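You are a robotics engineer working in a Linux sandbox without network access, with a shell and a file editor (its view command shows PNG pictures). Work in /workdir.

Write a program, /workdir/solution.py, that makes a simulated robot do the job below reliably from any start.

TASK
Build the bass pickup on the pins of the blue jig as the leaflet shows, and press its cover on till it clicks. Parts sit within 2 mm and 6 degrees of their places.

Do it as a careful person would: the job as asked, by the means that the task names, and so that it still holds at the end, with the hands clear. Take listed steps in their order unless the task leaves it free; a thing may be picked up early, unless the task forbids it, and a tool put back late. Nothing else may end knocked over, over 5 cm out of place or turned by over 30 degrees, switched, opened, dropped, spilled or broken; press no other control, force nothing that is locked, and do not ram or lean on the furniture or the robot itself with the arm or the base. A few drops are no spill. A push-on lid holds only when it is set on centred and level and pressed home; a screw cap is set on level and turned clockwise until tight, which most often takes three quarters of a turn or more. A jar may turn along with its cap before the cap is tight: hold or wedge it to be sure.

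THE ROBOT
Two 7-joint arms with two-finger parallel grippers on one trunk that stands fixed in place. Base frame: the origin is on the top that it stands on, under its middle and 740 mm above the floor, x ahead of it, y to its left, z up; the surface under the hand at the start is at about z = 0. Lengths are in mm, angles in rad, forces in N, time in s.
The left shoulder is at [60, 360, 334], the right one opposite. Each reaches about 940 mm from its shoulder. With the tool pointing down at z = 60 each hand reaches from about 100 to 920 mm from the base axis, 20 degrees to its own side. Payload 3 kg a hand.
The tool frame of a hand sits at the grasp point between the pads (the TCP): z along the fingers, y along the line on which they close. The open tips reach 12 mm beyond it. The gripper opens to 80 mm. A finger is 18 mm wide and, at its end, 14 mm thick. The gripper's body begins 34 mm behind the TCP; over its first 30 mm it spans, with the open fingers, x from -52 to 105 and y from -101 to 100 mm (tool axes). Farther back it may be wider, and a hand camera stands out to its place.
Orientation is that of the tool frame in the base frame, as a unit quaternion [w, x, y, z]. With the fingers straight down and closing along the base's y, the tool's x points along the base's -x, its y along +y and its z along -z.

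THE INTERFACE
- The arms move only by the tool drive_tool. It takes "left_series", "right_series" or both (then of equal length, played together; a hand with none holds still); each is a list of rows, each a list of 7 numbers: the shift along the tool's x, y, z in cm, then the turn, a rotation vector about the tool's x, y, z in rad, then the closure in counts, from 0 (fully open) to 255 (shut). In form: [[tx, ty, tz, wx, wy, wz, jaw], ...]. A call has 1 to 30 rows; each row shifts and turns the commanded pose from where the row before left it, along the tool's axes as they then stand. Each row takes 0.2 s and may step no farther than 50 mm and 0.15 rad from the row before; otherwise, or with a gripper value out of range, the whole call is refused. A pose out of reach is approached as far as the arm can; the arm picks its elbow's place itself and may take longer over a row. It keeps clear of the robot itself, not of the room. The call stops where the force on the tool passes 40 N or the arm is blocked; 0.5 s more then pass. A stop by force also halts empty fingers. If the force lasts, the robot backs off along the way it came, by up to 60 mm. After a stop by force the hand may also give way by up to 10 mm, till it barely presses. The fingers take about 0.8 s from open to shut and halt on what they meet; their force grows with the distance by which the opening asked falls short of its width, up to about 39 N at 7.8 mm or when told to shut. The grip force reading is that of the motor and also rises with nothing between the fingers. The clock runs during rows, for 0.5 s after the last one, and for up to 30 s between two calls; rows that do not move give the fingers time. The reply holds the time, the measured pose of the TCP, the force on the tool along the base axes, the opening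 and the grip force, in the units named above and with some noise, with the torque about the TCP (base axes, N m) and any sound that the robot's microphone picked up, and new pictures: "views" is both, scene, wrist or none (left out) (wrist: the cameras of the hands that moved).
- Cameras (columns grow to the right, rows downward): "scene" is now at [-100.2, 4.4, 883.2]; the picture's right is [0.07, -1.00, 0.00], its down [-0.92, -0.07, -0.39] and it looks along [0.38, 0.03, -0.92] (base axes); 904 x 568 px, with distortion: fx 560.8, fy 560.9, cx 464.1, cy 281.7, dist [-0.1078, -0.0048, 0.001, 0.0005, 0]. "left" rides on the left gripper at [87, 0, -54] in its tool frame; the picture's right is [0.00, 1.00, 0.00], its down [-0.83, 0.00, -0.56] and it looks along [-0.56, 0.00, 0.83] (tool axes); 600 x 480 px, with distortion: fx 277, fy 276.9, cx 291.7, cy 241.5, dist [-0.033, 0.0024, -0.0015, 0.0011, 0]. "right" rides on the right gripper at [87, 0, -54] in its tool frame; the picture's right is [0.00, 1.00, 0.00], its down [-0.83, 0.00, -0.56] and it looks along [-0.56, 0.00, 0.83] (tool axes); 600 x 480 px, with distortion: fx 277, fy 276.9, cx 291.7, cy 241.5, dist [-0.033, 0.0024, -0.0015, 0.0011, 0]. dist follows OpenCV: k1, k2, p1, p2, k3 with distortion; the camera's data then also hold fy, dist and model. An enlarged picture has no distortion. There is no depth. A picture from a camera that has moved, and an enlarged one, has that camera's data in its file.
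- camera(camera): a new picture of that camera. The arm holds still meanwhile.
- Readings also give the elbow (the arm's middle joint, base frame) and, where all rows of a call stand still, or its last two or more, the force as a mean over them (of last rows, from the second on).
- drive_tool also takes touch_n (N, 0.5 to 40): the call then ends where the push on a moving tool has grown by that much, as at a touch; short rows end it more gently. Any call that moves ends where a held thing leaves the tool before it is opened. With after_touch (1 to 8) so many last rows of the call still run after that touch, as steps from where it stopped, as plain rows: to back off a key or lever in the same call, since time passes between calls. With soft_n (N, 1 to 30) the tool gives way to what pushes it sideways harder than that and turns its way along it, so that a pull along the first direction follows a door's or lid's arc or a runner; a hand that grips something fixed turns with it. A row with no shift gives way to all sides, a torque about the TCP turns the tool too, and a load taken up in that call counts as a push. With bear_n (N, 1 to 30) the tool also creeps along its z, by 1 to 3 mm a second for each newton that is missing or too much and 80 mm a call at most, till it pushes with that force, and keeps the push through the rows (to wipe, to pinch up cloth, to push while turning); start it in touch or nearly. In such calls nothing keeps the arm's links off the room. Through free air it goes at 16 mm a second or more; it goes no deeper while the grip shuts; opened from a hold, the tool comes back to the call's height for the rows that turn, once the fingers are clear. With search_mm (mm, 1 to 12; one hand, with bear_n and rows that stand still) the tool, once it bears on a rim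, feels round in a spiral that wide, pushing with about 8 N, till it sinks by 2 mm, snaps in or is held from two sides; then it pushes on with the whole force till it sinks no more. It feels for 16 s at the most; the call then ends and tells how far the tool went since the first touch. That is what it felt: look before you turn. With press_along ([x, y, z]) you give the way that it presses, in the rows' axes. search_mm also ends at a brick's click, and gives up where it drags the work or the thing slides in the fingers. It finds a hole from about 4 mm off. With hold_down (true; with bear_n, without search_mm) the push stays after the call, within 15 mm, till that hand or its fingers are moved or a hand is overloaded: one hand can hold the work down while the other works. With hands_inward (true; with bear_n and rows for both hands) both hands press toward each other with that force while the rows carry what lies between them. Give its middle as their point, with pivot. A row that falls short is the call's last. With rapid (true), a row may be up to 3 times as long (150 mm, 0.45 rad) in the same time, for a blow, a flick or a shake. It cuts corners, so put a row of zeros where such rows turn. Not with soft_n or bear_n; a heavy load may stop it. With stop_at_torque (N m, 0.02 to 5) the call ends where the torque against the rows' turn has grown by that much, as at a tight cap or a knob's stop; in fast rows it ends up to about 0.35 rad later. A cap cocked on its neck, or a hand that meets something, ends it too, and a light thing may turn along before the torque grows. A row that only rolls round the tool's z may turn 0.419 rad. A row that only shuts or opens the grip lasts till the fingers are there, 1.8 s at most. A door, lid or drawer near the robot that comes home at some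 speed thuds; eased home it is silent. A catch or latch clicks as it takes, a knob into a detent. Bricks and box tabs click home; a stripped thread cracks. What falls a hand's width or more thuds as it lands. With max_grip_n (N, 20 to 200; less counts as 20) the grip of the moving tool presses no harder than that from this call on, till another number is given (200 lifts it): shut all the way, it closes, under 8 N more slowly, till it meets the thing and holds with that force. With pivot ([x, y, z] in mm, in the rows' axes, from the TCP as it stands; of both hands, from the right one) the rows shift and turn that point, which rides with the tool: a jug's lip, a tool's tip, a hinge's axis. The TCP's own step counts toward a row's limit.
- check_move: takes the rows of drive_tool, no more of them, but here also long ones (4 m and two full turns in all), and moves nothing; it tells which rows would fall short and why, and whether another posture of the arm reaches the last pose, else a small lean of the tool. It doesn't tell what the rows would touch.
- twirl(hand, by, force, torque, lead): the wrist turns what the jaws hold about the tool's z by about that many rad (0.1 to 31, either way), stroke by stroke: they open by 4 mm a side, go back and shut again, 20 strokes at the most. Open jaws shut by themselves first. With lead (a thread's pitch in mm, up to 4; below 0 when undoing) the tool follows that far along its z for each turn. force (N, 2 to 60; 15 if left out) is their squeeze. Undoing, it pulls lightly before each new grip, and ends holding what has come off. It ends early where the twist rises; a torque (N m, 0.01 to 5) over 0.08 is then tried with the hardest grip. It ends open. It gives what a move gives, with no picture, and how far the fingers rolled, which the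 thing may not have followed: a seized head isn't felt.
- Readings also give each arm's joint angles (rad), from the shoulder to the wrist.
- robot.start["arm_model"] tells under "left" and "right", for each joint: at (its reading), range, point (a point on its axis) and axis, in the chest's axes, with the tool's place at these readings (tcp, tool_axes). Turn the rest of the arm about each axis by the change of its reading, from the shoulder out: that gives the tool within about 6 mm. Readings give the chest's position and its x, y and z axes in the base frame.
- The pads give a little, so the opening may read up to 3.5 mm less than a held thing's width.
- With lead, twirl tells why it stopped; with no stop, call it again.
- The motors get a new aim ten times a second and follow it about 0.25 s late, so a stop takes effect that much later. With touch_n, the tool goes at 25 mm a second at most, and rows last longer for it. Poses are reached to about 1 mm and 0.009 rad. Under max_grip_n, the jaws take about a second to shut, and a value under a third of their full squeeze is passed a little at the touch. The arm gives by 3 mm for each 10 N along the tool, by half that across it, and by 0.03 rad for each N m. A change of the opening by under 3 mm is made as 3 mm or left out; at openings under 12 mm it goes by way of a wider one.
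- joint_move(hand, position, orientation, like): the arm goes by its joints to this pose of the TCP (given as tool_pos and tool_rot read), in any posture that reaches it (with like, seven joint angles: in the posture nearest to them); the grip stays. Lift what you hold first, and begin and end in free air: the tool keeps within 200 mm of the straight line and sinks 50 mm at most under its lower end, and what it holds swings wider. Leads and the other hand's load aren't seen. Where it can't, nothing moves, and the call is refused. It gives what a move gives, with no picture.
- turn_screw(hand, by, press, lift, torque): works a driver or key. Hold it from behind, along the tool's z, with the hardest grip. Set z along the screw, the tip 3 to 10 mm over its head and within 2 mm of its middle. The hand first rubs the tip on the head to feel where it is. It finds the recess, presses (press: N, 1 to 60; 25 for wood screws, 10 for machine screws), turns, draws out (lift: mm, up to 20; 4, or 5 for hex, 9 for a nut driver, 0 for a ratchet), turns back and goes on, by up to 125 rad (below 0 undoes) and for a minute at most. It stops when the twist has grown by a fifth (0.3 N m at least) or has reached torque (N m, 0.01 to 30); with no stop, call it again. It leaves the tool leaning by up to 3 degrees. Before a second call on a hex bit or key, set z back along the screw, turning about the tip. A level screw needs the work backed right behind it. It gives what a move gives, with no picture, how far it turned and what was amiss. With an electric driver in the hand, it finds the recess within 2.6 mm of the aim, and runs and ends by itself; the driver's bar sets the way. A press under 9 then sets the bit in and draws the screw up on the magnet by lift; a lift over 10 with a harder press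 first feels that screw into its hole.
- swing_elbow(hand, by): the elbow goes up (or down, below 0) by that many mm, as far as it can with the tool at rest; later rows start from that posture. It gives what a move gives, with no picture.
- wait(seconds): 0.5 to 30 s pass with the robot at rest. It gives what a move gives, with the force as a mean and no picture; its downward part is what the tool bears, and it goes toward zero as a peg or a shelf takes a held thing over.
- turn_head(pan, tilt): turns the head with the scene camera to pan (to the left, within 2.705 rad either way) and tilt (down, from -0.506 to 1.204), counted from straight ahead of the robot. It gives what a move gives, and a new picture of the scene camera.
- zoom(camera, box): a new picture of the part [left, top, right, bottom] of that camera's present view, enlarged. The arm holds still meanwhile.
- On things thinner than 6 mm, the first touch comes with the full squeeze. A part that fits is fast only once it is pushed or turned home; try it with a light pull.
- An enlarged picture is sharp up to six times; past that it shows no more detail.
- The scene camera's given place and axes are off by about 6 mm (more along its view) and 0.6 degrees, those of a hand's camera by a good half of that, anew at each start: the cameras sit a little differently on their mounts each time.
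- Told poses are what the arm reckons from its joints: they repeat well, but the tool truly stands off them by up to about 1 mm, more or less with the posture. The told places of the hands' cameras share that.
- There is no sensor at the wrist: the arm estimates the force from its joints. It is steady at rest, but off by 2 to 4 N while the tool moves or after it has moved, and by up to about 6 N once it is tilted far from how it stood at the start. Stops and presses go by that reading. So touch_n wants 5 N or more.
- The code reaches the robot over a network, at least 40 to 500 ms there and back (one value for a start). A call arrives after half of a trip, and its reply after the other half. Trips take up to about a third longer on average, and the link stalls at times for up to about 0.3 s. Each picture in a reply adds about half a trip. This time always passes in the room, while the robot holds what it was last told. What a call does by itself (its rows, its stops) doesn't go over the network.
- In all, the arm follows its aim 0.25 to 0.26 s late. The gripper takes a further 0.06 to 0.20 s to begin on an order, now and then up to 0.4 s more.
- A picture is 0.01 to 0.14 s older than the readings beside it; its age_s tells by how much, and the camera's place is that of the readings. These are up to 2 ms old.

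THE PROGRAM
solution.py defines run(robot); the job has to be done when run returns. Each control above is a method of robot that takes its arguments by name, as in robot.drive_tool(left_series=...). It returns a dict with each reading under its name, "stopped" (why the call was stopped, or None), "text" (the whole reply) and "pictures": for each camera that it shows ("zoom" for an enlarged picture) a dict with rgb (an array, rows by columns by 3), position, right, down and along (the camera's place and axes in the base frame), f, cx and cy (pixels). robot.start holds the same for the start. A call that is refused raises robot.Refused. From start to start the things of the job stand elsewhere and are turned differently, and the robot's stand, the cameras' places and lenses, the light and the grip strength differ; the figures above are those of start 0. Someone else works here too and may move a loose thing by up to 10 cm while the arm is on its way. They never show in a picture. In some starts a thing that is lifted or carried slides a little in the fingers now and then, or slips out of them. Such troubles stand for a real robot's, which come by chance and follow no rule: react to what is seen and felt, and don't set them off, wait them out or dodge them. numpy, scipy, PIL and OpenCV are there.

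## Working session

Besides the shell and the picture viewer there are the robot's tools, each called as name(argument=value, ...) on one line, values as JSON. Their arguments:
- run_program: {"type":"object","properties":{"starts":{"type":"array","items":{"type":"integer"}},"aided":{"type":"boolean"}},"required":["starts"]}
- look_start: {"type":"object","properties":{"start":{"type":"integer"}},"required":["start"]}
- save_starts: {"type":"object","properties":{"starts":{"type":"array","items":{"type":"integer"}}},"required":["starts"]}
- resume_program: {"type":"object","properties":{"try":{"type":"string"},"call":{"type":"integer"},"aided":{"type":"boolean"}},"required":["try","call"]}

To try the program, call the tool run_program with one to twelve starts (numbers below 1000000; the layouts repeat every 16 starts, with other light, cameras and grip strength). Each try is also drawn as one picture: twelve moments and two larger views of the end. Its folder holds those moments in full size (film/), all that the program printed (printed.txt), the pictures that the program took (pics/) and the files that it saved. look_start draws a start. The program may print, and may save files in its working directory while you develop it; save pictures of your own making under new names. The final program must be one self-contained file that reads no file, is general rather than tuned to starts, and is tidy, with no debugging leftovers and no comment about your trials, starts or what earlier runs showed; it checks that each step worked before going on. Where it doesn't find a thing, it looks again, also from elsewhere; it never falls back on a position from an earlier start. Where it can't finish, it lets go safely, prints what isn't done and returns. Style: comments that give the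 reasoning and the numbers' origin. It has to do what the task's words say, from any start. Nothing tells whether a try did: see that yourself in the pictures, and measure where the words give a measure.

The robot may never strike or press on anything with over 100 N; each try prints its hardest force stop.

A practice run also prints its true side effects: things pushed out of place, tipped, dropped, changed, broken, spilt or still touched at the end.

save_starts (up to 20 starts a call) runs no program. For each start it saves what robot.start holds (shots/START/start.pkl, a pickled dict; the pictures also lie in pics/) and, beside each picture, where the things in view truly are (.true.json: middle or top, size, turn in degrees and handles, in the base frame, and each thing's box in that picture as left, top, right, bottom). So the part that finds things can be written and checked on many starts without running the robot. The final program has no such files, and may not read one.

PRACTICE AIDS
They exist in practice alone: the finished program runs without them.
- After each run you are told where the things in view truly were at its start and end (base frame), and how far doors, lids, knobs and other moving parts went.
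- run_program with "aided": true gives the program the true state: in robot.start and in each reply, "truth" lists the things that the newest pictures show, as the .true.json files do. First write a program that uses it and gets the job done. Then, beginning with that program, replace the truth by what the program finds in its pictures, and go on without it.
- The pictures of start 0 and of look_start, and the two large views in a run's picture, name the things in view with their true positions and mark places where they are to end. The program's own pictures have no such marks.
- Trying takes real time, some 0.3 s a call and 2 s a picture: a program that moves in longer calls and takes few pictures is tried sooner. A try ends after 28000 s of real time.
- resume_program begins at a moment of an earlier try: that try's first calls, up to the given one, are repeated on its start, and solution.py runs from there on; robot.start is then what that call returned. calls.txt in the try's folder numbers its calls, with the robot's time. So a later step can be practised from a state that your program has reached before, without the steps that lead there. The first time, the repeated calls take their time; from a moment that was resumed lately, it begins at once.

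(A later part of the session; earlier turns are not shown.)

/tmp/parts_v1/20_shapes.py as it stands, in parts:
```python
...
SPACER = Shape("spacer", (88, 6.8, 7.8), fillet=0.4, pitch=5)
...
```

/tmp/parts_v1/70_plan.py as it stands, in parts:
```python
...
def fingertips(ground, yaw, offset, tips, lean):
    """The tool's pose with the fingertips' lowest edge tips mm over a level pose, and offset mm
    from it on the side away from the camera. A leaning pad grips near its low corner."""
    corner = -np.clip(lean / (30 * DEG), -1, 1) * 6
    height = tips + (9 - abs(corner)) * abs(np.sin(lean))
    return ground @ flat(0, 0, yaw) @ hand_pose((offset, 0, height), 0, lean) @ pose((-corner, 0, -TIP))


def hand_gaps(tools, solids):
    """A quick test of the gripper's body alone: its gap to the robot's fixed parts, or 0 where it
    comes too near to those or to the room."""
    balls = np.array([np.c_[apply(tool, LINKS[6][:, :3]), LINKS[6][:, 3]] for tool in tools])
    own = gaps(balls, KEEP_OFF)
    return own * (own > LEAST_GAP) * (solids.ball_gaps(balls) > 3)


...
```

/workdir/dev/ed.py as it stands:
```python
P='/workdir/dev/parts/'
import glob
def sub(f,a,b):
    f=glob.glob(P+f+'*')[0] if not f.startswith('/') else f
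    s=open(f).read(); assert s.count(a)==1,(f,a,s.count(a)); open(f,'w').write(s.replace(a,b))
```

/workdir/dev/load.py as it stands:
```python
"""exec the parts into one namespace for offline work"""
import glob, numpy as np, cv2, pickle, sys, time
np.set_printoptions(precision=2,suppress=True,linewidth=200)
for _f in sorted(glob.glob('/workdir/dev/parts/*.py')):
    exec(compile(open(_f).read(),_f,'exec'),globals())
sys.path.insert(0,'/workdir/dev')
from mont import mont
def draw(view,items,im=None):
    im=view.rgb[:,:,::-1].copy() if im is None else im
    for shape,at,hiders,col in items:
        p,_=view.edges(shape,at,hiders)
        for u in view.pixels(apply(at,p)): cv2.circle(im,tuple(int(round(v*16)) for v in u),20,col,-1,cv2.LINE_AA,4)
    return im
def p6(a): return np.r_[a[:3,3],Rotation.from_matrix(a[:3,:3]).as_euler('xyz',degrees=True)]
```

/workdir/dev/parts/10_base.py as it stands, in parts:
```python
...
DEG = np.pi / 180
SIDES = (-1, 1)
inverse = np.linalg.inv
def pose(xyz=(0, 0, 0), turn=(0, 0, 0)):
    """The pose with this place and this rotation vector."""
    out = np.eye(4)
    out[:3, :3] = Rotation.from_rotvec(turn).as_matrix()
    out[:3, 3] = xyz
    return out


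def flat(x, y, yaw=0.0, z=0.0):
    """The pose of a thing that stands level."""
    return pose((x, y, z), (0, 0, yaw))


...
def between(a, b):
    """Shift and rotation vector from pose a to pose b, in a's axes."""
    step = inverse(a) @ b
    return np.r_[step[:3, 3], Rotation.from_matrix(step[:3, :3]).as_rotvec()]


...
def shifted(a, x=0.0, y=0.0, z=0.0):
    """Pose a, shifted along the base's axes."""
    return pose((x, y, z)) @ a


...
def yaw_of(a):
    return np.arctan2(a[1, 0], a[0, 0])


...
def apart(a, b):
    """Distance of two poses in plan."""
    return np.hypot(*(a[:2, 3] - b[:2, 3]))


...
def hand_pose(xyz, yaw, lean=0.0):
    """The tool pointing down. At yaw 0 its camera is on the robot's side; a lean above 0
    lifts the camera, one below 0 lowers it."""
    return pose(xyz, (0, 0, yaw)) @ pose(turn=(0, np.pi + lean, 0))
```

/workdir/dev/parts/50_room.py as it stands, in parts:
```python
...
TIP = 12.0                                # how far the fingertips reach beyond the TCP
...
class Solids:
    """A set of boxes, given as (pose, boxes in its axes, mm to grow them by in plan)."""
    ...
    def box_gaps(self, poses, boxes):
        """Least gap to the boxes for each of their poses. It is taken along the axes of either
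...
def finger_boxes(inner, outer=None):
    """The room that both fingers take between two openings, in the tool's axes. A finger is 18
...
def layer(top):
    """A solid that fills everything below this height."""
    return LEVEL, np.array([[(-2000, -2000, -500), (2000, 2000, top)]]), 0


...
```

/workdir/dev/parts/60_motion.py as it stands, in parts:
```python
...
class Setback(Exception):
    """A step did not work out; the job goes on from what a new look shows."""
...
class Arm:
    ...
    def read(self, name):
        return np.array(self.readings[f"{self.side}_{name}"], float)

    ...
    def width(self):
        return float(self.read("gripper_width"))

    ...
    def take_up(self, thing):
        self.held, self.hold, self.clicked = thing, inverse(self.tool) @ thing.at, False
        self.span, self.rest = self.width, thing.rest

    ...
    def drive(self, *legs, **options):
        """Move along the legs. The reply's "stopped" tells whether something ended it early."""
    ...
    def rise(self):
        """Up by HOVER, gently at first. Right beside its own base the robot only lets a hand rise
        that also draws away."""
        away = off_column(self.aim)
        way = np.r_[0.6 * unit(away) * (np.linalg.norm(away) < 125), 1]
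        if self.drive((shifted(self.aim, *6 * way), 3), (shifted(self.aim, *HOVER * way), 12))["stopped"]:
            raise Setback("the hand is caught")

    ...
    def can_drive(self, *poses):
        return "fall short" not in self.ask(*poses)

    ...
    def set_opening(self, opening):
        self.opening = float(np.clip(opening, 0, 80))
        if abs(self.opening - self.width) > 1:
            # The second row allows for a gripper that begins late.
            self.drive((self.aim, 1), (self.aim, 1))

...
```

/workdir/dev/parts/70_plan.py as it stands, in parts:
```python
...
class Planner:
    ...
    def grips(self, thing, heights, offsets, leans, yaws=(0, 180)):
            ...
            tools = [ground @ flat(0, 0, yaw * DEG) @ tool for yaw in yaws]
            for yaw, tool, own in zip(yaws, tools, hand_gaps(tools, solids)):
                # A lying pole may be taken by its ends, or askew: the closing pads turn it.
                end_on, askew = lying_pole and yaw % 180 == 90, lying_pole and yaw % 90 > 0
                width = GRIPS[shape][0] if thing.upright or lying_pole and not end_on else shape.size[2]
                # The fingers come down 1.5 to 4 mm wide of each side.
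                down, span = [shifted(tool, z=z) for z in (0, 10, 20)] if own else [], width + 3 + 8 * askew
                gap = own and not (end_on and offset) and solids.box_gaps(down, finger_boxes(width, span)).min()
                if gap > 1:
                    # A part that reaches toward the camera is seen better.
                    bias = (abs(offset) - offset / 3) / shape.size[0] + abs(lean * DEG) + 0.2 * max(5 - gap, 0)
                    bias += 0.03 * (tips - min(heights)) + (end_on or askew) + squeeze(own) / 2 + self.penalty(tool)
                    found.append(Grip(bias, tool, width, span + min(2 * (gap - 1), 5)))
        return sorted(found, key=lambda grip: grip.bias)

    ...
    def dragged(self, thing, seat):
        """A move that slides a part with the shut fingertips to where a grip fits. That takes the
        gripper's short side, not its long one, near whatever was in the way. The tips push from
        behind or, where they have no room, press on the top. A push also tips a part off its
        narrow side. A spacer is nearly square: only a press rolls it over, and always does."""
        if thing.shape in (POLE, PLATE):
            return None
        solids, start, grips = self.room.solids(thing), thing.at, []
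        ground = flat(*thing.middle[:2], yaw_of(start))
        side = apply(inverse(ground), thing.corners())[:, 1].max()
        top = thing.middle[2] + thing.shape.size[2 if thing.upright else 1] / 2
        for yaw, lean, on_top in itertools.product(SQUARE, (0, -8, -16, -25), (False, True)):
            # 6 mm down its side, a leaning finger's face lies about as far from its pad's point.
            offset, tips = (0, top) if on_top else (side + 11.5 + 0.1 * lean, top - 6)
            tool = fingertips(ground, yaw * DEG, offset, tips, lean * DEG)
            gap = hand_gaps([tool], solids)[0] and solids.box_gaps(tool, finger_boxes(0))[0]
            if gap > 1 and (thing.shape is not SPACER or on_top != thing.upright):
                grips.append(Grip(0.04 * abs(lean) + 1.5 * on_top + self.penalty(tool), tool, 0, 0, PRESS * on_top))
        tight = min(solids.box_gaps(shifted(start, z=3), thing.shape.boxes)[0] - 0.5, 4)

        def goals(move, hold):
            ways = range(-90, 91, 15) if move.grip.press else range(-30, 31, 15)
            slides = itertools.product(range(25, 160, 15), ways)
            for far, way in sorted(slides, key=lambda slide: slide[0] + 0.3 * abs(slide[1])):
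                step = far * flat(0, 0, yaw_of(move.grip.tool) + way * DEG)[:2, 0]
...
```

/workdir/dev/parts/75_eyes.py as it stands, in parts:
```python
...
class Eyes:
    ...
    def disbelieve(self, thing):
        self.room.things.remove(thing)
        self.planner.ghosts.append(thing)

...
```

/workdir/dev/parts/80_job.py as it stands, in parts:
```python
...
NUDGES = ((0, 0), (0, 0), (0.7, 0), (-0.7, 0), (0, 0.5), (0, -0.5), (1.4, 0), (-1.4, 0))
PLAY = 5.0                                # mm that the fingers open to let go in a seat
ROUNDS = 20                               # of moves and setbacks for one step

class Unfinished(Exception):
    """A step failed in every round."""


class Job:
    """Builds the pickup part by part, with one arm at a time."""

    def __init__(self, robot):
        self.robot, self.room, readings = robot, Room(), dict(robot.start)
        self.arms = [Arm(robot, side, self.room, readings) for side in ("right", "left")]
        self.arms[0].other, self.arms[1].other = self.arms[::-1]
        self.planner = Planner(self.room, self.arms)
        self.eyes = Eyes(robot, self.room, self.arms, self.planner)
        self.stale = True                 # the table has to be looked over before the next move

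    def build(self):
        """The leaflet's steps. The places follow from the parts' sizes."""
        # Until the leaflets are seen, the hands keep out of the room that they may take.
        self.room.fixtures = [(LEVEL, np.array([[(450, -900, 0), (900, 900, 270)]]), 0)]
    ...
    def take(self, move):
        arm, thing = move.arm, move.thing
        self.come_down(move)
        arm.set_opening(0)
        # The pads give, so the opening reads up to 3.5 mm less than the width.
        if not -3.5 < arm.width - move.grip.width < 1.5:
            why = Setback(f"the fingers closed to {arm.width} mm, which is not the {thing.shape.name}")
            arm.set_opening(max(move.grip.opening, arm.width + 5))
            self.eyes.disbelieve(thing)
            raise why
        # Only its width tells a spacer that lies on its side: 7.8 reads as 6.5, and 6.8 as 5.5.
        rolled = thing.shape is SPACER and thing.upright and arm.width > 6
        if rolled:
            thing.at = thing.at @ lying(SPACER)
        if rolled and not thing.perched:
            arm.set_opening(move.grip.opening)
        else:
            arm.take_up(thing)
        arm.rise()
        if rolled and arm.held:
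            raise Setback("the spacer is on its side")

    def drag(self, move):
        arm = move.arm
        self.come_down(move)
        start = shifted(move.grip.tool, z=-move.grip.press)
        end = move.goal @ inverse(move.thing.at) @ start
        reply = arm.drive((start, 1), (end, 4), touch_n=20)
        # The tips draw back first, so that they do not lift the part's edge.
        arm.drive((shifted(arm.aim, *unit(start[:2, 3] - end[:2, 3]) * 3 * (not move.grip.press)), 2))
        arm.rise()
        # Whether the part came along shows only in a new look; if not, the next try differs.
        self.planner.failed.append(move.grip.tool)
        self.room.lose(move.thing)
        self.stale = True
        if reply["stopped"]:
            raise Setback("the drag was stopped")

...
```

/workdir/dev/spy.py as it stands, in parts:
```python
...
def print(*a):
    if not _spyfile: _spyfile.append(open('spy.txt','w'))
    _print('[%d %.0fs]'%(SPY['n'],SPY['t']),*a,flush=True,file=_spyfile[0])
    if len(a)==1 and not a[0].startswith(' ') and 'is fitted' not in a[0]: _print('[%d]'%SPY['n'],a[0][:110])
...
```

run_program(starts=[99,103,106], aided=true)

```text
start 99: the program ran to its end; ended at 278 s after 146 calls; force stops 0; side effects: none; picture: runs/051_start99/film.png
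truly, at the start (base frame, mm): brass baseplate middle [170.0, 111.0, 7.0], turned -179.0 degrees; ceramic bar magnet middle [395.0, -127.0, 4.0], turned -154.0 degrees; maple spacer middle [282.0, -224.0, 4.0], turned -125.0 degrees; wound coil middle [286.0, 117.0, 7.0], turned -94.0 degrees; maple spacer middle [379.0, -278.0, 4.0], turned -100.0 degrees; wound coil middle [345.0, 11.0, 7.0], turned -81.0 degrees; steel pole piece middle [126.0, -32.0, 12.0], turned -95.0 degrees; steel pole piece middle [330.0, -293.0, 12.0], turned -167.0 degrees; steel pole piece middle [449.0, -270.0, 12.0], turned -132.0 degrees; steel pole piece middle [373.0, -219.0, 5.0], turned -101.0 degrees; steel pole piece middle [236.0, -96.0, 12.0], turned 93.0 degrees; steel pole piece middle [388.0, -25.0, 12.0], turned 135.0 degrees; steel pole piece middle [212.0, 29.0, 12.0], turned -126.0 degrees; steel pole piece middle [209.0, -61.0, 12.0], turned -123.0 degrees; cream pickup cover middle [395.0, 169.0, 12.0], turned 98.0 degrees; bass pickup leaflet middle [580.0, -83.0, 133.0], turned -89.0 degrees
truly, at the end (base frame, mm): brass baseplate middle [170.0, 111.0, 7.0], turned -179.0 degrees; ceramic bar magnet middle [395.0, -127.0, 4.0], turned -154.0 degrees; maple spacer middle [287.0, -228.0, 3.0], turned -124.0 degrees; wound coil middle [286.0, 117.0, 7.0], turned -94.0 degrees; maple spacer middle [379.0, -278.0, 4.0], turned -100.0 degrees; wound coil middle [345.0, 11.0, 7.0], turned -81.0 degrees; steel pole piece middle [126.0, -32.0, 12.0], turned -95.0 degrees; steel pole piece middle [330.0, -293.0, 12.0], turned -167.0 degrees; steel pole piece middle [449.0, -270.0, 12.0], turned -132.0 degrees; steel pole piece middle [373.0, -219.0, 5.0], turned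 -101.0 degrees; steel pole piece middle [236.0, -96.0, 12.0], turned 93.0 degrees; steel pole piece middle [388.0, -25.0, 12.0], turned 135.0 degrees; steel pole piece middle [212.0, 29.0, 12.0], turned -126.0 degrees; steel pole piece middle [209.0, -61.0, 12.0], turned -123.0 degrees; cream pickup cover middle [395.0, 169.0, 12.0], turned 98.0 degrees; ukulele neck leaflet middle [577.0, 398.0, 133.0], turned -90.0 degrees
2 1.5 -16 UU UU UU UU UU UU 
lost 0.0 UU UU UU U0 
[141] the pickup is built and its cover has clicked

start 103: the program ran to its end; ended at 604 s after 283 calls; force stops 1, the hardest at 40 N; side effects: none; picture: runs/051_start103/film.png
truly, at the start (base frame, mm): brass baseplate middle [226.0, 120.0, 7.0], turned -137.0 degrees; ceramic bar magnet middle [481.0, -236.0, 4.0], turned 98.0 degrees; maple spacer middle [382.0, -170.0, 4.0], turned -61.0 degrees; wound coil middle [175.0, -67.0, 7.0], turned -133.0 degrees; maple spacer middle [488.0, -123.0, 4.0], turned -100.0 degrees; wound coil middle [430.0, 19.0, 7.0], turned 92.0 degrees; steel pole piece middle [315.0, 118.0, 12.0], turned -143.0 degrees; steel pole piece middle [138.0, -141.0, 12.0], turned -144.0 degrees; steel pole piece middle [332.0, -158.0, 12.0], turned -34.0 degrees; steel pole piece middle [254.0, -78.0, 12.0], turned 150.0 degrees; steel pole piece middle [403.0, -71.0, 12.0], turned 140.0 degrees; steel pole piece middle [176.0, -143.0, 12.0], turned 9.0 degrees; steel pole piece middle [265.0, -20.0, 12.0], turned 163.0 degrees; steel pole piece middle [229.0, -314.0, 12.0], turned -13.0 degrees; cream pickup cover middle [371.0, 223.0, 12.0], turned 51.0 degrees; bass pickup leaflet middle [631.0, -12.0, 133.0], turned -90.0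 degrees
truly, at the end (base frame, mm): brass baseplate middle [226.0, 120.0, 7.0], turned -137.0 degrees; ceramic bar magnet middle [481.0, -236.0, 4.0], turned 98.0 degrees; maple spacer middle [383.0, -171.0, 4.0], turned -61.0 degrees; wound coil middle [175.0, -67.0, 7.0], turned -133.0 degrees; maple spacer middle [488.0, -123.0, 4.0], turned -100.0 degrees; wound coil middle [430.0, 19.0, 7.0], turned 92.0 degrees; steel pole piece middle [315.0, 118.0, 12.0], turned -143.0 degrees; steel pole piece middle [138.0, -141.0, 12.0], turned -144.0 degrees; steel pole piece middle [332.0, -158.0, 12.0], turned -34.0 degrees; steel pole piece middle [254.0, -78.0, 12.0], turned 150.0 degrees; steel pole piece middle [403.0, -71.0, 12.0], turned 140.0 degrees; steel pole piece middle [176.0, -143.0, 12.0], turned 9.0 degrees; steel pole piece middle [265.0, -20.0, 12.0], turned 163.0 degrees; steel pole piece middle [229.0, -314.0, 12.0], turned -13.0 degrees; cream pickup cover middle [371.0, 223.0, 12.0], turned 51.0 degrees; ukulele neck leaflet middle [627.0, 448.0, 133.0], turned -90.0 degrees
2 1.5 -25 UU UU UU UU! UU UU! 
3 1.5 -25 UU UU UU UU UU UU 
4 1.5 -25 UU UU UU! UU UU UU 
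5 1.5 -25 UU UU UU UU UU UU 
[278] the pickup is built and its cover has clicked

start 106: the program ran to its end; ended at 619 s after 286 calls; force stops 0; side effects: none; picture: runs/051_start106/film.png
truly, at the start (base frame, mm): brass baseplate middle [209.0, 121.0, 7.0], turned 69.0 degrees; ceramic bar magnet middle [245.0, -390.0, 4.0], turned -74.0 degrees; maple spacer middle [481.0, -177.0, 4.0], turned -71.0 degrees; wound coil middle [342.0, 181.0, 7.0], turned -83.0 degrees; maple spacer middle [409.0, -223.0, 4.0], turned -83.0 degrees; wound coil middle [443.0, 115.0, 7.0], turned 6.0 degrees; steel pole piece middle [273.0, 6.0, 12.0], turned 135.0 degrees; steel pole piece middle [187.0, -40.0, 12.0], turned -98.0 degrees; steel pole piece middle [470.0, -348.0, 12.0], turned -169.0 degrees; steel pole piece middle [311.0, -264.0, 12.0], turned -111.0 degrees; steel pole piece middle [262.0, -89.0, 12.0], turned 7.0 degrees; steel pole piece middle [115.0, -50.0, 12.0], turned -118.0 degrees; steel pole piece middle [149.0, -258.0, 12.0], turned 121.0 degrees; steel pole piece middle [310.0, -208.0, 12.0], turned 178.0 degrees; cream pickup cover middle [435.0, -74.0, 12.0], turned -6.0 degrees; bass pickup leaflet middle [633.0, -6.0, 133.0], turned -92.0 degrees
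truly, at the end (base frame, mm): brass baseplate middle [209.0, 121.0, 7.0], turned 69.0 degrees; ceramic bar magnet middle [245.0, -390.0, 4.0], turned -74.0 degrees; maple spacer middle [481.0, -177.0, 4.0], turned -71.0 degrees; wound coil middle [342.0, 181.0, 7.0], turned -83.0 degrees; maple spacer middle [411.0, -227.0, 3.0], turned -82.0 degrees; wound coil middle [443.0, 115.0, 7.0], turned 6.0 degrees; steel pole piece middle [273.0, 6.0, 12.0], turned 135.0 degrees; steel pole piece middle [187.0, -40.0, 12.0], turned -98.0 degrees; steel pole piece middle [470.0, -348.0, 12.0], turned -169.0 degrees; steel pole piece middle [311.0, -264.0, 12.0], turned -111.0 degrees; steel pole piece middle [262.0, -89.0, 12.0], turned 7.0 degrees; steel pole piece middle [115.0, -50.0, 12.0], turned -118.0 degrees; steel pole piece middle [149.0, -258.0, 12.0], turned 121.0 degrees; steel pole piece middle [310.0, -208.0, 12.0], turned 178.0 degrees; cream pickup cover middle [435.0, -74.0, 12.0], turned -6.0 degrees; ukulele neck leaflet middle [627.0, 448.0, 133.0], turned -90.0 degrees
2 2.5 -25 UU UU UU UU UU! UU 
3 2.5 -25 UU US SS SS SS! SS! 
4 2.5 -25 SS SS! SS SS SS SS 
5 2.5 -25 SS SS SS! SS SS SS 
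[281] the pickup is built and its cover has clicked
```

```bash
cd /workdir && cat > /tmp/e3.py <<'EOF'
exec(open('/workdir/dev/ed.py').read())
s=open(P+'80_job.py').read()
a=s.index('        # The pads give, so the opening reads up to 3.5'); b=s.index('    def drag(self, move):')
s=s[:a]+'''        if thing.shape is SPACER and not thing.perched and apart(arm.aim, thing.at) < 5:
            self.tip_over(arm, thing)
        # The pads give, so the opening reads up to 3.5 mm less than the width.
        if not -3.5 < arm.width - move.grip.width < 1.5:
            why = Setback(f"the fingers closed to {arm.width} mm, which is not the {thing.shape.name}")
            arm.set_opening(max(move.grip.opening, arm.width + 5))
            self.eyes.disbelieve(thing)
            raise why
        arm.take_up(thing)
        arm.rise()
        if thing.shape is SPACER and on_its_side(arm.width):
            raise Setback("the spacer is on its side, with no room to tip it over")

    def tip_over(self, arm, thing):
        """Get a spacer that the fingers have closed on off its side, if the hand has room."""
        grip, solids = arm.aim, self.room.solids(thing)
        for overlap in OVERLAPS:
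            strokes = [tipping(grip, side, overlap) for side in SIDES]
            strokes = [stroke for stroke in strokes if hand_gaps(stroke, solids).all()
                       and solids.box_gaps([grip, *stroke], finger_boxes(0, 34)).min() > 0]
            if not on_its_side(arm.width) or not strokes or not arm.can_drive(*strokes[0]):
                return
            over, start, *rest = strokes[0]
            arm.set_opening(16)
            arm.drive((shifted(grip, z=9), 3), (over, 3), (over, 3))
            # The arm follows its aim to about 1 mm, which is all that the overlap allows.
            start, *rest = (shifted(at, *(over - arm.tool)[:3, 3]) for at in (start, *rest))
            arm.drive((start, 1.5), (start, 1), (start, 1), *[(at, 0.8) for at in rest], touch_n=20)
            arm.opening = 34
            arm.drive((shifted(arm.aim, z=8), 3), (shifted(grip, z=9), 3))
            arm.drive((grip, 2), touch_n=15)
            arm.set_opening(0)

'''+s[b:]
s=s.replace('''class Unfinished(Exception):
    """A step failed in every round."""
''','''class Unfinished(Exception):
    """A step failed in every round."""


def on_its_side(opening):
    """Only its width tells a spacer that lies on its side: 7.8 mm reads as 6.5, and 6.8 as 5.5."""
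    return 6 < opening < 8


def tipping(grip, side, overlap):
    """The tool's poses that tip a spacer off its side, from a grip on it and 16 mm open. It is
    nearly square, so a push only slides it. Instead, one pad's edge presses 1.2 mm onto the far
    edge of its top and follows that edge round. The hand is rolled, to keep off the near edge."""
    edge = pose((0, 8 * side, TIP))
    spot = flat(*grip[:2, 3], yaw_of(grip) + np.pi) @ hand_pose((0, 0, 0), 0)
    return [spot @ pose((0, side * (ahead - overlap), -height), (side * 17 * DEG, 0, 0)) @ inverse(edge)
            for ahead, height in ((4, 10.3), (4, 6.3), (8.9, 5.6), (11.9, 3.5))]
''')
s=s.replace('''PLAY = 5.0 ''','''# How far onto a spacer's top a pad's edge presses to tip it. Its rounding takes up 2 mm; from
# 3.5 mm on, the spacer slides.
OVERLAPS = (2.5, 2.5, 2.0, 3.0, 2.5, 1.5, 2.2, 2.8)
PLAY = 5.0 ''')
open(P+'80_job.py','w').write(s)
sub('70','''A push also tips a part off its
        narrow side. A spacer is nearly square: only a press rolls it over, and always does."""''','''A push also tips a part off its
        narrow side."""''')
sub('70','''            offset, tips = (0, top) if on_top else (side + 11.5 + 0.1 * lean, top - 6)
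''','''            # On top, an upright finger stands 5 mm forward, off whatever is behind the part.
            offset, tips = (0 if lean else -5, top) if on_top else (side + 11.5 + 0.1 * lean, top - 6)
''')
sub('70',"if gap > 1 and (thing.shape is not SPACER or on_top != thing.upright):","if gap > 1:")
EOF
python3 /tmp/e3.py; export OMP_NUM_THREADS=1; python3 - <<'EOF'
exec(open('/workdir/dev/load.py').read())
home=fingertips(flat(300,-100,.4),0,0,3.6,0)
at=lambda v,z: home@pose((0,v,3.6-z)); side=-1; d=2.5; ro=17*DEG; high=6.8; front=side*3.9; edge=pose((0,side*8,TIP))
arc=[at(front+side*(high*np.sin(a)-d*np.cos(max(a,ro))-8),high*np.cos(a)+d*np.sin(max(a,ro))-1.2)@edge@pose(turn=(side*ro,0,0))@inverse(edge) for a in np.array([0,40,70])*DEG]
T=tipping(home,side,2.5)
for a,b in zip(arc,T[1:]): print(between(a,b))
S=Solids([layer(-2.5)]); print(hand_gaps(T,S),S.box_gaps([home,*T],finger_boxes(0,34)),S.box_gaps([home,*T],finger_boxes(16)))
EOF
python3 dev/ov.py 044_start104 pics/a.png 2 0.6 -237 -238; python3 dev/ov.py 044_start96 pics/b.png 2 0.6 -48 -50; python3 dev/mont.py pics/m.png 1 1 pics/a.png pics/b.png; ls runs/044_start104 runs/044_start96 | grep surv; grep -n zoom runs/044_start104/calls.txt | awk '$1+0>228 && $1+0<245' | cut -c1-40
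```

```text
[-0.   -0.    0.03  0.   -0.    0.  ]
[ 0.   -0.05  0.    0.   -0.    0.  ]
[ 0.    0.04 -0.01  0.   -0.    0.  ]
[158.98 158.96 156.63 155.25] [ 6.1   5.93  1.93  1.23 -0.87] [6.1  8.56 4.56 3.86 1.76]
survey136.pkl
survey165.pkl
survey235.pkl
survey271.pkl
survey47.pkl
survey83.pkl
236:236 367.6 s zoom
237:237 368.1 s zoom
238:238 368.6 s zoom
239:239 369.0 s zoom
240:240 369.4 s zoom
244:244 381.4 s zoom
```

View /workdir/pics/m.png

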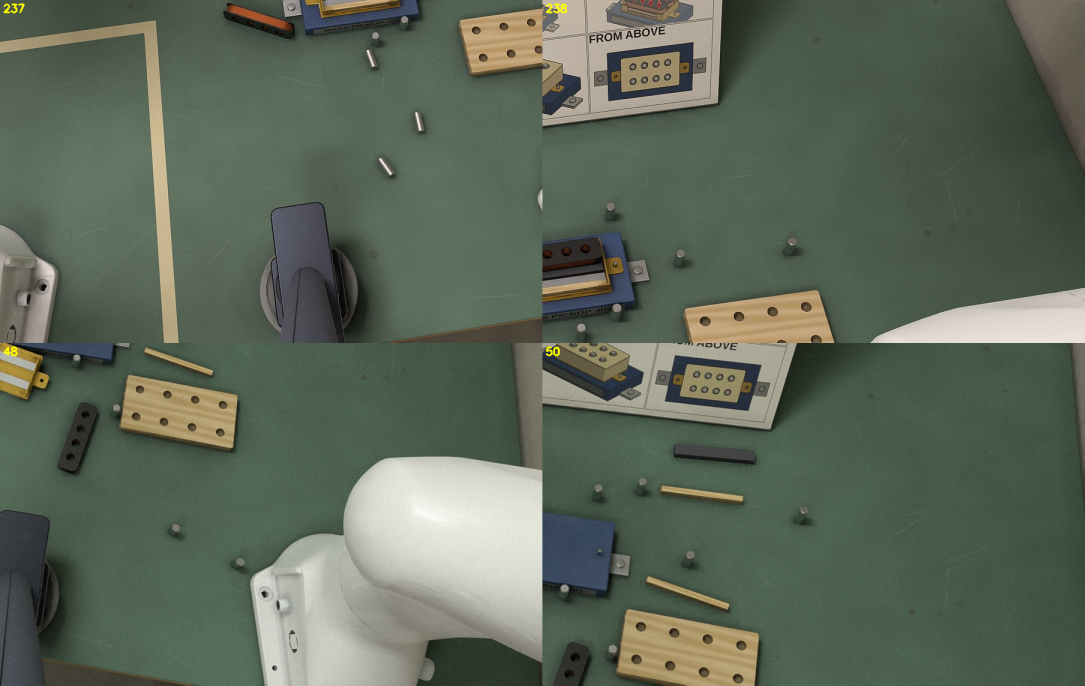

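```bash
cd /workdir; wc -l dev/parts/*.py; cat dev/parts/80_job.py
```

```text
     9 dev/parts/00_head.py
    93 dev/parts/10_base.py
   104 dev/parts/20_shapes.py
   140 dev/parts/30_sight.py
   134 dev/parts/40_arm.py
   183 dev/parts/50_room.py
   168 dev/parts/55_survey.py
   287 dev/parts/60_motion.py
   287 dev/parts/70_plan.py
   250 dev/parts/75_eyes.py
   272 dev/parts/80_job.py
  1927 total
# ---------------------------------------------------------------- the job
# Where to try again when a part meets a rim: mm along and across it, about its play in the seat.
NUDGES = ((0, 0), (0, 0), (0.7, 0), (-0.7, 0), (0, 0.5), (0, -0.5), (1.4, 0), (-1.4, 0))
# How far onto a spacer's top a pad's edge presses to tip it. Its rounding takes up 2 mm; from
# 3.5 mm on, the spacer slides.
OVERLAPS = (2.5, 2.5, 2.0, 3.0, 2.5, 1.5, 2.2, 2.8)
PLAY = 5.0                                # mm that the fingers open to let go in a seat
ROUNDS = 20                               # of moves and setbacks for one step


class Unfinished(Exception):
    """A step failed in every round."""


def on_its_side(opening):
    """Only its width tells a spacer that lies on its side: 7.8 mm reads as 6.5, and 6.8 as 5.5."""
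    return 6 < opening < 8


def tipping(grip, side, overlap):
    """The tool's poses that tip a spacer off its side, from a grip on it and 16 mm open. It is
    nearly square, so a push only slides it. Instead, one pad's edge presses 1.2 mm onto the far
    edge of its top and follows that edge round. The hand is rolled, to keep off the near edge."""
    edge = pose((0, 8 * side, TIP))
    spot = flat(*grip[:2, 3], yaw_of(grip) + np.pi) @ hand_pose((0, 0, 0), 0)
    return [spot @ pose((0, side * (ahead - overlap), -height), (side * 17 * DEG, 0, 0)) @ inverse(edge)
            for ahead, height in ((4, 10.3), (4, 6.3), (8.9, 5.6), (11.9, 3.5))]


class Job:
    """Builds the pickup part by part, with one arm at a time."""

    def __init__(self, robot):
        self.robot, self.room, readings = robot, Room(), dict(robot.start)
        self.arms = [Arm(robot, side, self.room, readings) for side in ("right", "left")]
        self.arms[0].other, self.arms[1].other = self.arms[::-1]
        self.planner = Planner(self.room, self.arms)
        self.eyes = Eyes(robot, self.room, self.arms, self.planner)
        self.stale = True                 # the table has to be looked over before the next move

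    def build(self):
        """The leaflet's steps. The places follow from the parts' sizes."""
        # Until the leaflets are seen, the hands keep out of the room that they may take.
        self.room.fixtures = [(LEVEL, np.array([[(450, -900, 0), (900, 900, 270)]]), 0)]
        for arm in self.arms:
            self.insist(f"setting up the {arm.side} arm", self.set_up, arm)
        jig = self.insist("finding the jig", self.eyes.find_jig)
        plate = self.fit_part(Seat(PLATE, jig, (0, 0, 19.3), entry=9, tips=4, offsets=[-38]))
        for side in SIDES:
            self.fit_part(Seat(SPACER, plate, (0, side * 20.95, 1.9), entry=12.5, tips=3.6, offsets=[0, 20, -20]))
        self.fit_part(Seat(MAGNET, plate, (0, 0, 1.9), entry=12.5, tips=5, offsets=[0, 20, -20]))
        # One finger of the second coil comes down over the first, so that coil is held higher.
        coils = [self.fit_part(Seat(COIL, plate, (0, -ROW_Y, 9.8), entry=4.6, tips=6, offsets=[0, 19, -19])),
                 self.fit_part(Seat(COIL, plate, (0, ROW_Y, 9.8), entry=13, tips=10, offsets=[0, 19, -19]))]
        for coil, x in itertools.product(coils, POLE_XS):
            self.fit_part(Seat(POLE, coil, (x, 0, -5), entry=18, tips=17, offsets=GRIPS[POLE][1]))
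        seat = Seat(COVER, plate, (0, 0, 1.9), entry=27, tips=8, offsets=[0])
        self.insist("checking the cover", self.eyes.check_seat, self.fit_part(seat), seat)

    def insist(self, what, step, *details):
        """Repeat a step till it gives a result, from cleared hands after each setback."""
        troubled = False
        for _ in range(ROUNDS):
            try:
                if troubled:
                    self.clear_hands()
                troubled, result = False, step(*details)
                if result:
                    return result
            except (Setback, self.robot.Refused) as why:
                print(f"{what}: {why}")
                troubled = self.stale = True
        raise Unfinished(what)

    def set_up(self, arm):
        arm.drive((shifted(arm.aim, z=max(0, 350 - arm.aim[2, 3])), 40))
        arm.travel(PARKED)
        self.eyes.calibrate(arm)
        return True

    def fit_part(self, seat):
        thing = self.insist(f"fitting the {seat.shape.name}", self.make_move, seat)
        print(f"the {seat.shape.name} is fitted")
        return thing

    def make_move(self, seat):
        """One move toward filling a seat. Gives the part once it sits there."""
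        if self.stale:
            self.eyes.survey(COUNTS)
            self.stale = False
        move = self.planner.next_move(seat)
        try:
            move = self.approach(move, seat)
            (self.take if move.grip.width else self.drag)(move)
            if move.arm.held:
                return self.insert(move, seat) if move.seated else self.put_down(move.arm, move.goal)
            if move.seated and not move.grip.width:
                return self.confirm(move.thing, seat)
        except Setback:
            self.planner.failed.append(move.grip.tool)
            raise

    # ---- getting hold of a part
    def approach(self, move, seat):
        """Bring a hand over a part and look at it, till the best move starts from right there."""
        for _ in range(5):
            arm, last = move.arm, move
            arm.other.travel(PARKED)
            arm.set_opening(80)
            arm.travel(move.posture)
            self.eyes.examine(arm, move.thing)
            move = self.planner.next_move(seat)
            if move.thing is last.thing and move.arm is arm:
                arm.travel(move.posture)
                return move
        raise Setback("each look changes the plan")

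    def come_down(self, move):
        """Lower the fingers from the hover to the grip, feeling for anything in their way."""
        arm, tool = move.arm, move.grip.tool
        arm.opening = move.grip.opening
        arm.drive((shifted(tool, z=HOVER), 10), (shifted(tool, z=HOVER), 10))
        if not arm.can_drive(tool):
            raise Setback("the arm cannot get down to it")
        arm.drive((shifted(tool, z=6), 5), (tool, 3), touch_n=8)
        if np.linalg.norm(between(tool, arm.tool)[:3]) > (4 if move.thing.perched else 2):
            raise Setback("the fingers met something on their way down")

    def take(self, move):
        arm, thing = move.arm, move.thing
        self.come_down(move)
        arm.set_opening(0)
        if thing.shape is SPACER and not thing.perched and apart(arm.aim, thing.at) < 5:
            self.tip_over(arm, thing)
        # The pads give, so the opening reads up to 3.5 mm less than the width.
        if not -3.5 < arm.width - move.grip.width < 1.5:
            why = Setback(f"the fingers closed to {arm.width} mm, which is not the {thing.shape.name}")
            arm.set_opening(max(move.grip.opening, arm.width + 5))
            self.eyes.disbelieve(thing)
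            raise why
        arm.take_up(thing)
        arm.rise()
        if thing.shape is SPACER and on_its_side(arm.width):
            raise Setback("the spacer is on its side, with no room to tip it over")

    def tip_over(self, arm, thing):
        """Get a spacer that the fingers have closed on off its side, if the hand has room."""
        grip, solids = arm.aim, self.room.solids(thing)
        for overlap in OVERLAPS:
            strokes = [tipping(grip, side, overlap) for side in SIDES]
            strokes = [stroke for stroke in strokes if hand_gaps(stroke, solids).all()
                       and solids.box_gaps([grip, *stroke], finger_boxes(0, 34)).min() > 0]
            if not on_its_side(arm.width) or not strokes or not arm.can_drive(*strokes[0]):
                return
            over, start, *rest = strokes[0]
            arm.set_opening(16)
            arm.drive((shifted(grip, z=9), 3), (over, 3), (over, 3))
            # The arm follows its aim to about 1 mm, which is all that the overlap allows.
            start, *rest = (shifted(at, *(over - arm.tool)[:3, 3]) for at in (start, *rest))
            arm.drive((start, 1.5), (start, 1), (start, 1), *[(at, 0.8) for at in rest], touch_n=20)
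            arm.opening = 34
            arm.drive((shifted(arm.aim, z=8), 3), (shifted(grip, z=9), 3))
            arm.drive((grip, 2), touch_n=15)
            arm.set_opening(0)

    def drag(self, move):
        arm = move.arm
        self.come_down(move)
        start = shifted(move.grip.tool, z=-move.grip.press)
        end = move.goal @ inverse(move.thing.at) @ start
        reply = arm.drive((start, 1), (end, 4), touch_n=20)
        # The tips draw back first, so that they do not lift the part's edge.
        arm.drive((shifted(arm.aim, *unit(start[:2, 3] - end[:2, 3]) * 3 * (not move.grip.press)), 2))
        arm.rise()
        # Whether the part came along shows only in a new look; if not, the next try differs.
        self.planner.failed.append(move.grip.tool)
        self.room.lose(move.thing)
        self.stale = True
        if reply["stopped"]:
            raise Setback("the drag was stopped")

    # ---- getting rid of it
    def carry(self, arm, goal):
        """Bring the held part to HOVER mm over a pose."""
        posture, _ = self.planner.reach(arm, goal @ inverse(arm.hold), self.room.solids(arm.held))
        if posture is None:
            raise Setback("the arm cannot bring it there")
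        arm.travel(posture)

    def put_down(self, arm, goal):
        thing = arm.held
        self.carry(arm, goal)
        tool = goal @ inverse(arm.hold)
        arm.drive((shifted(tool, z=8), 5), (shifted(tool, z=-0.7), 1.5), touch_n=8)
        arm.let_go(12)
        arm.rise()
        stands = thing.shape is POLE and abs(goal[2, 2]) > 0.7
        thing.at, thing.exact, thing.perched = flat(*thing.middle[:2]) if stands else goal, False, False

    def lower(self, move, seat):
        """Lower the held part into its seat, as far as the fingers have room."""
        arm, thing, base = move.arm, move.thing, seat.base
        place = inverse(base.at) @ move.goal
        self.carry(arm, shifted(move.goal, z=seat.entry / 2))
        for nudge in NUDGES:
            self.eyes.check_hold(arm)
            self.eyes.check_base(arm, base)
            goal = base.at @ flat(*nudge) @ place
            tool, heights = goal @ inverse(arm.hold), np.arange(0, seat.entry, 0.25)
            room = self.room.solids(thing).box_gaps([shifted(tool, z=z) for z in heights],
                                                    finger_boxes(move.grip.width, move.grip.width + PLAY))
            low = heights[np.argmax(room > min(0.4, room.max() - 0.01))]
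            over = shifted(tool, z=seat.entry + 4)
            if arm.drive((shifted(over, z=12), 5), (over, 4), touch_n=12)["stopped"]:
                raise Setback(f"something is in the way of the {thing.shape.name}")
            # The arm follows its aim to about 1 mm, and the seats have less play: aim off by as much.
            tool = shifted(tool, *np.clip(over - arm.tool, -2, 2)[:2, 3])
            arm.drive((shifted(tool, z=seat.entry + 2), 1.5), (shifted(tool, z=low), 1.5), touch_n=12)
            short = thing.at[2, 3] - goal[2, 3] - low
            if thing.shape is COVER and short < 4.5:
                arm.drive(*[(arm.aim, 1)] * 12, bear_n=28)
            if arm.clicked if thing.shape is COVER else short < 1.6:
                return
            arm.rise()
        raise Setback(f"the {thing.shape.name} does not go in")

    def insert(self, move, seat):
        arm, thing = move.arm, move.thing
        try:
            self.lower(move, seat)
            arm.let_go(PLAY)
        except Setback:
            # A part that slips out right over its seat may well have fallen into it.
            if arm.held or thing.shape is COVER or apart(thing.at, move.goal) > 5:
                raise
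        arm.rise()
        return self.confirm(thing, seat)

    def confirm(self, thing, seat):
        if thing not in self.room.things:
            self.room.things.append(thing)
        # A cover that has clicked is never taken again: the pickup would come off the jig with it.
        thing.fitted = thing.shape is COVER or self.eyes.check_seat(thing, seat)
        if not thing.fitted:
            raise Setback(f"the {thing.shape.name} does not sit at its place")
        return thing

    def clear_hands(self):
        """Lift the hands away, and put what they hold on an open spot."""
        for arm in self.arms:
            if arm.tool[2, 3] < 90:
                arm.rise()
            if arm.held:
                goal = self.planner.open_spot(arm, arm.joints, arm.held, arm.hold, arm.rest)
                if goal is None:
                    raise Setback(f"there is no room to put the {arm.held.shape.name} down")
                self.put_down(arm, goal)
        for arm in self.arms:
            arm.travel(PARKED)


def run(robot):
    job = Job(robot)
    try:
        job.build()
        print("the pickup is built and its cover has clicked")
    except Unfinished as step:
        print(f"not done: {step}, and the steps after it")
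    try:
        job.insist("clearing the hands", lambda: job.clear_hands() or True)
    except Unfinished as step:
        print(f"not done: {step}")
```

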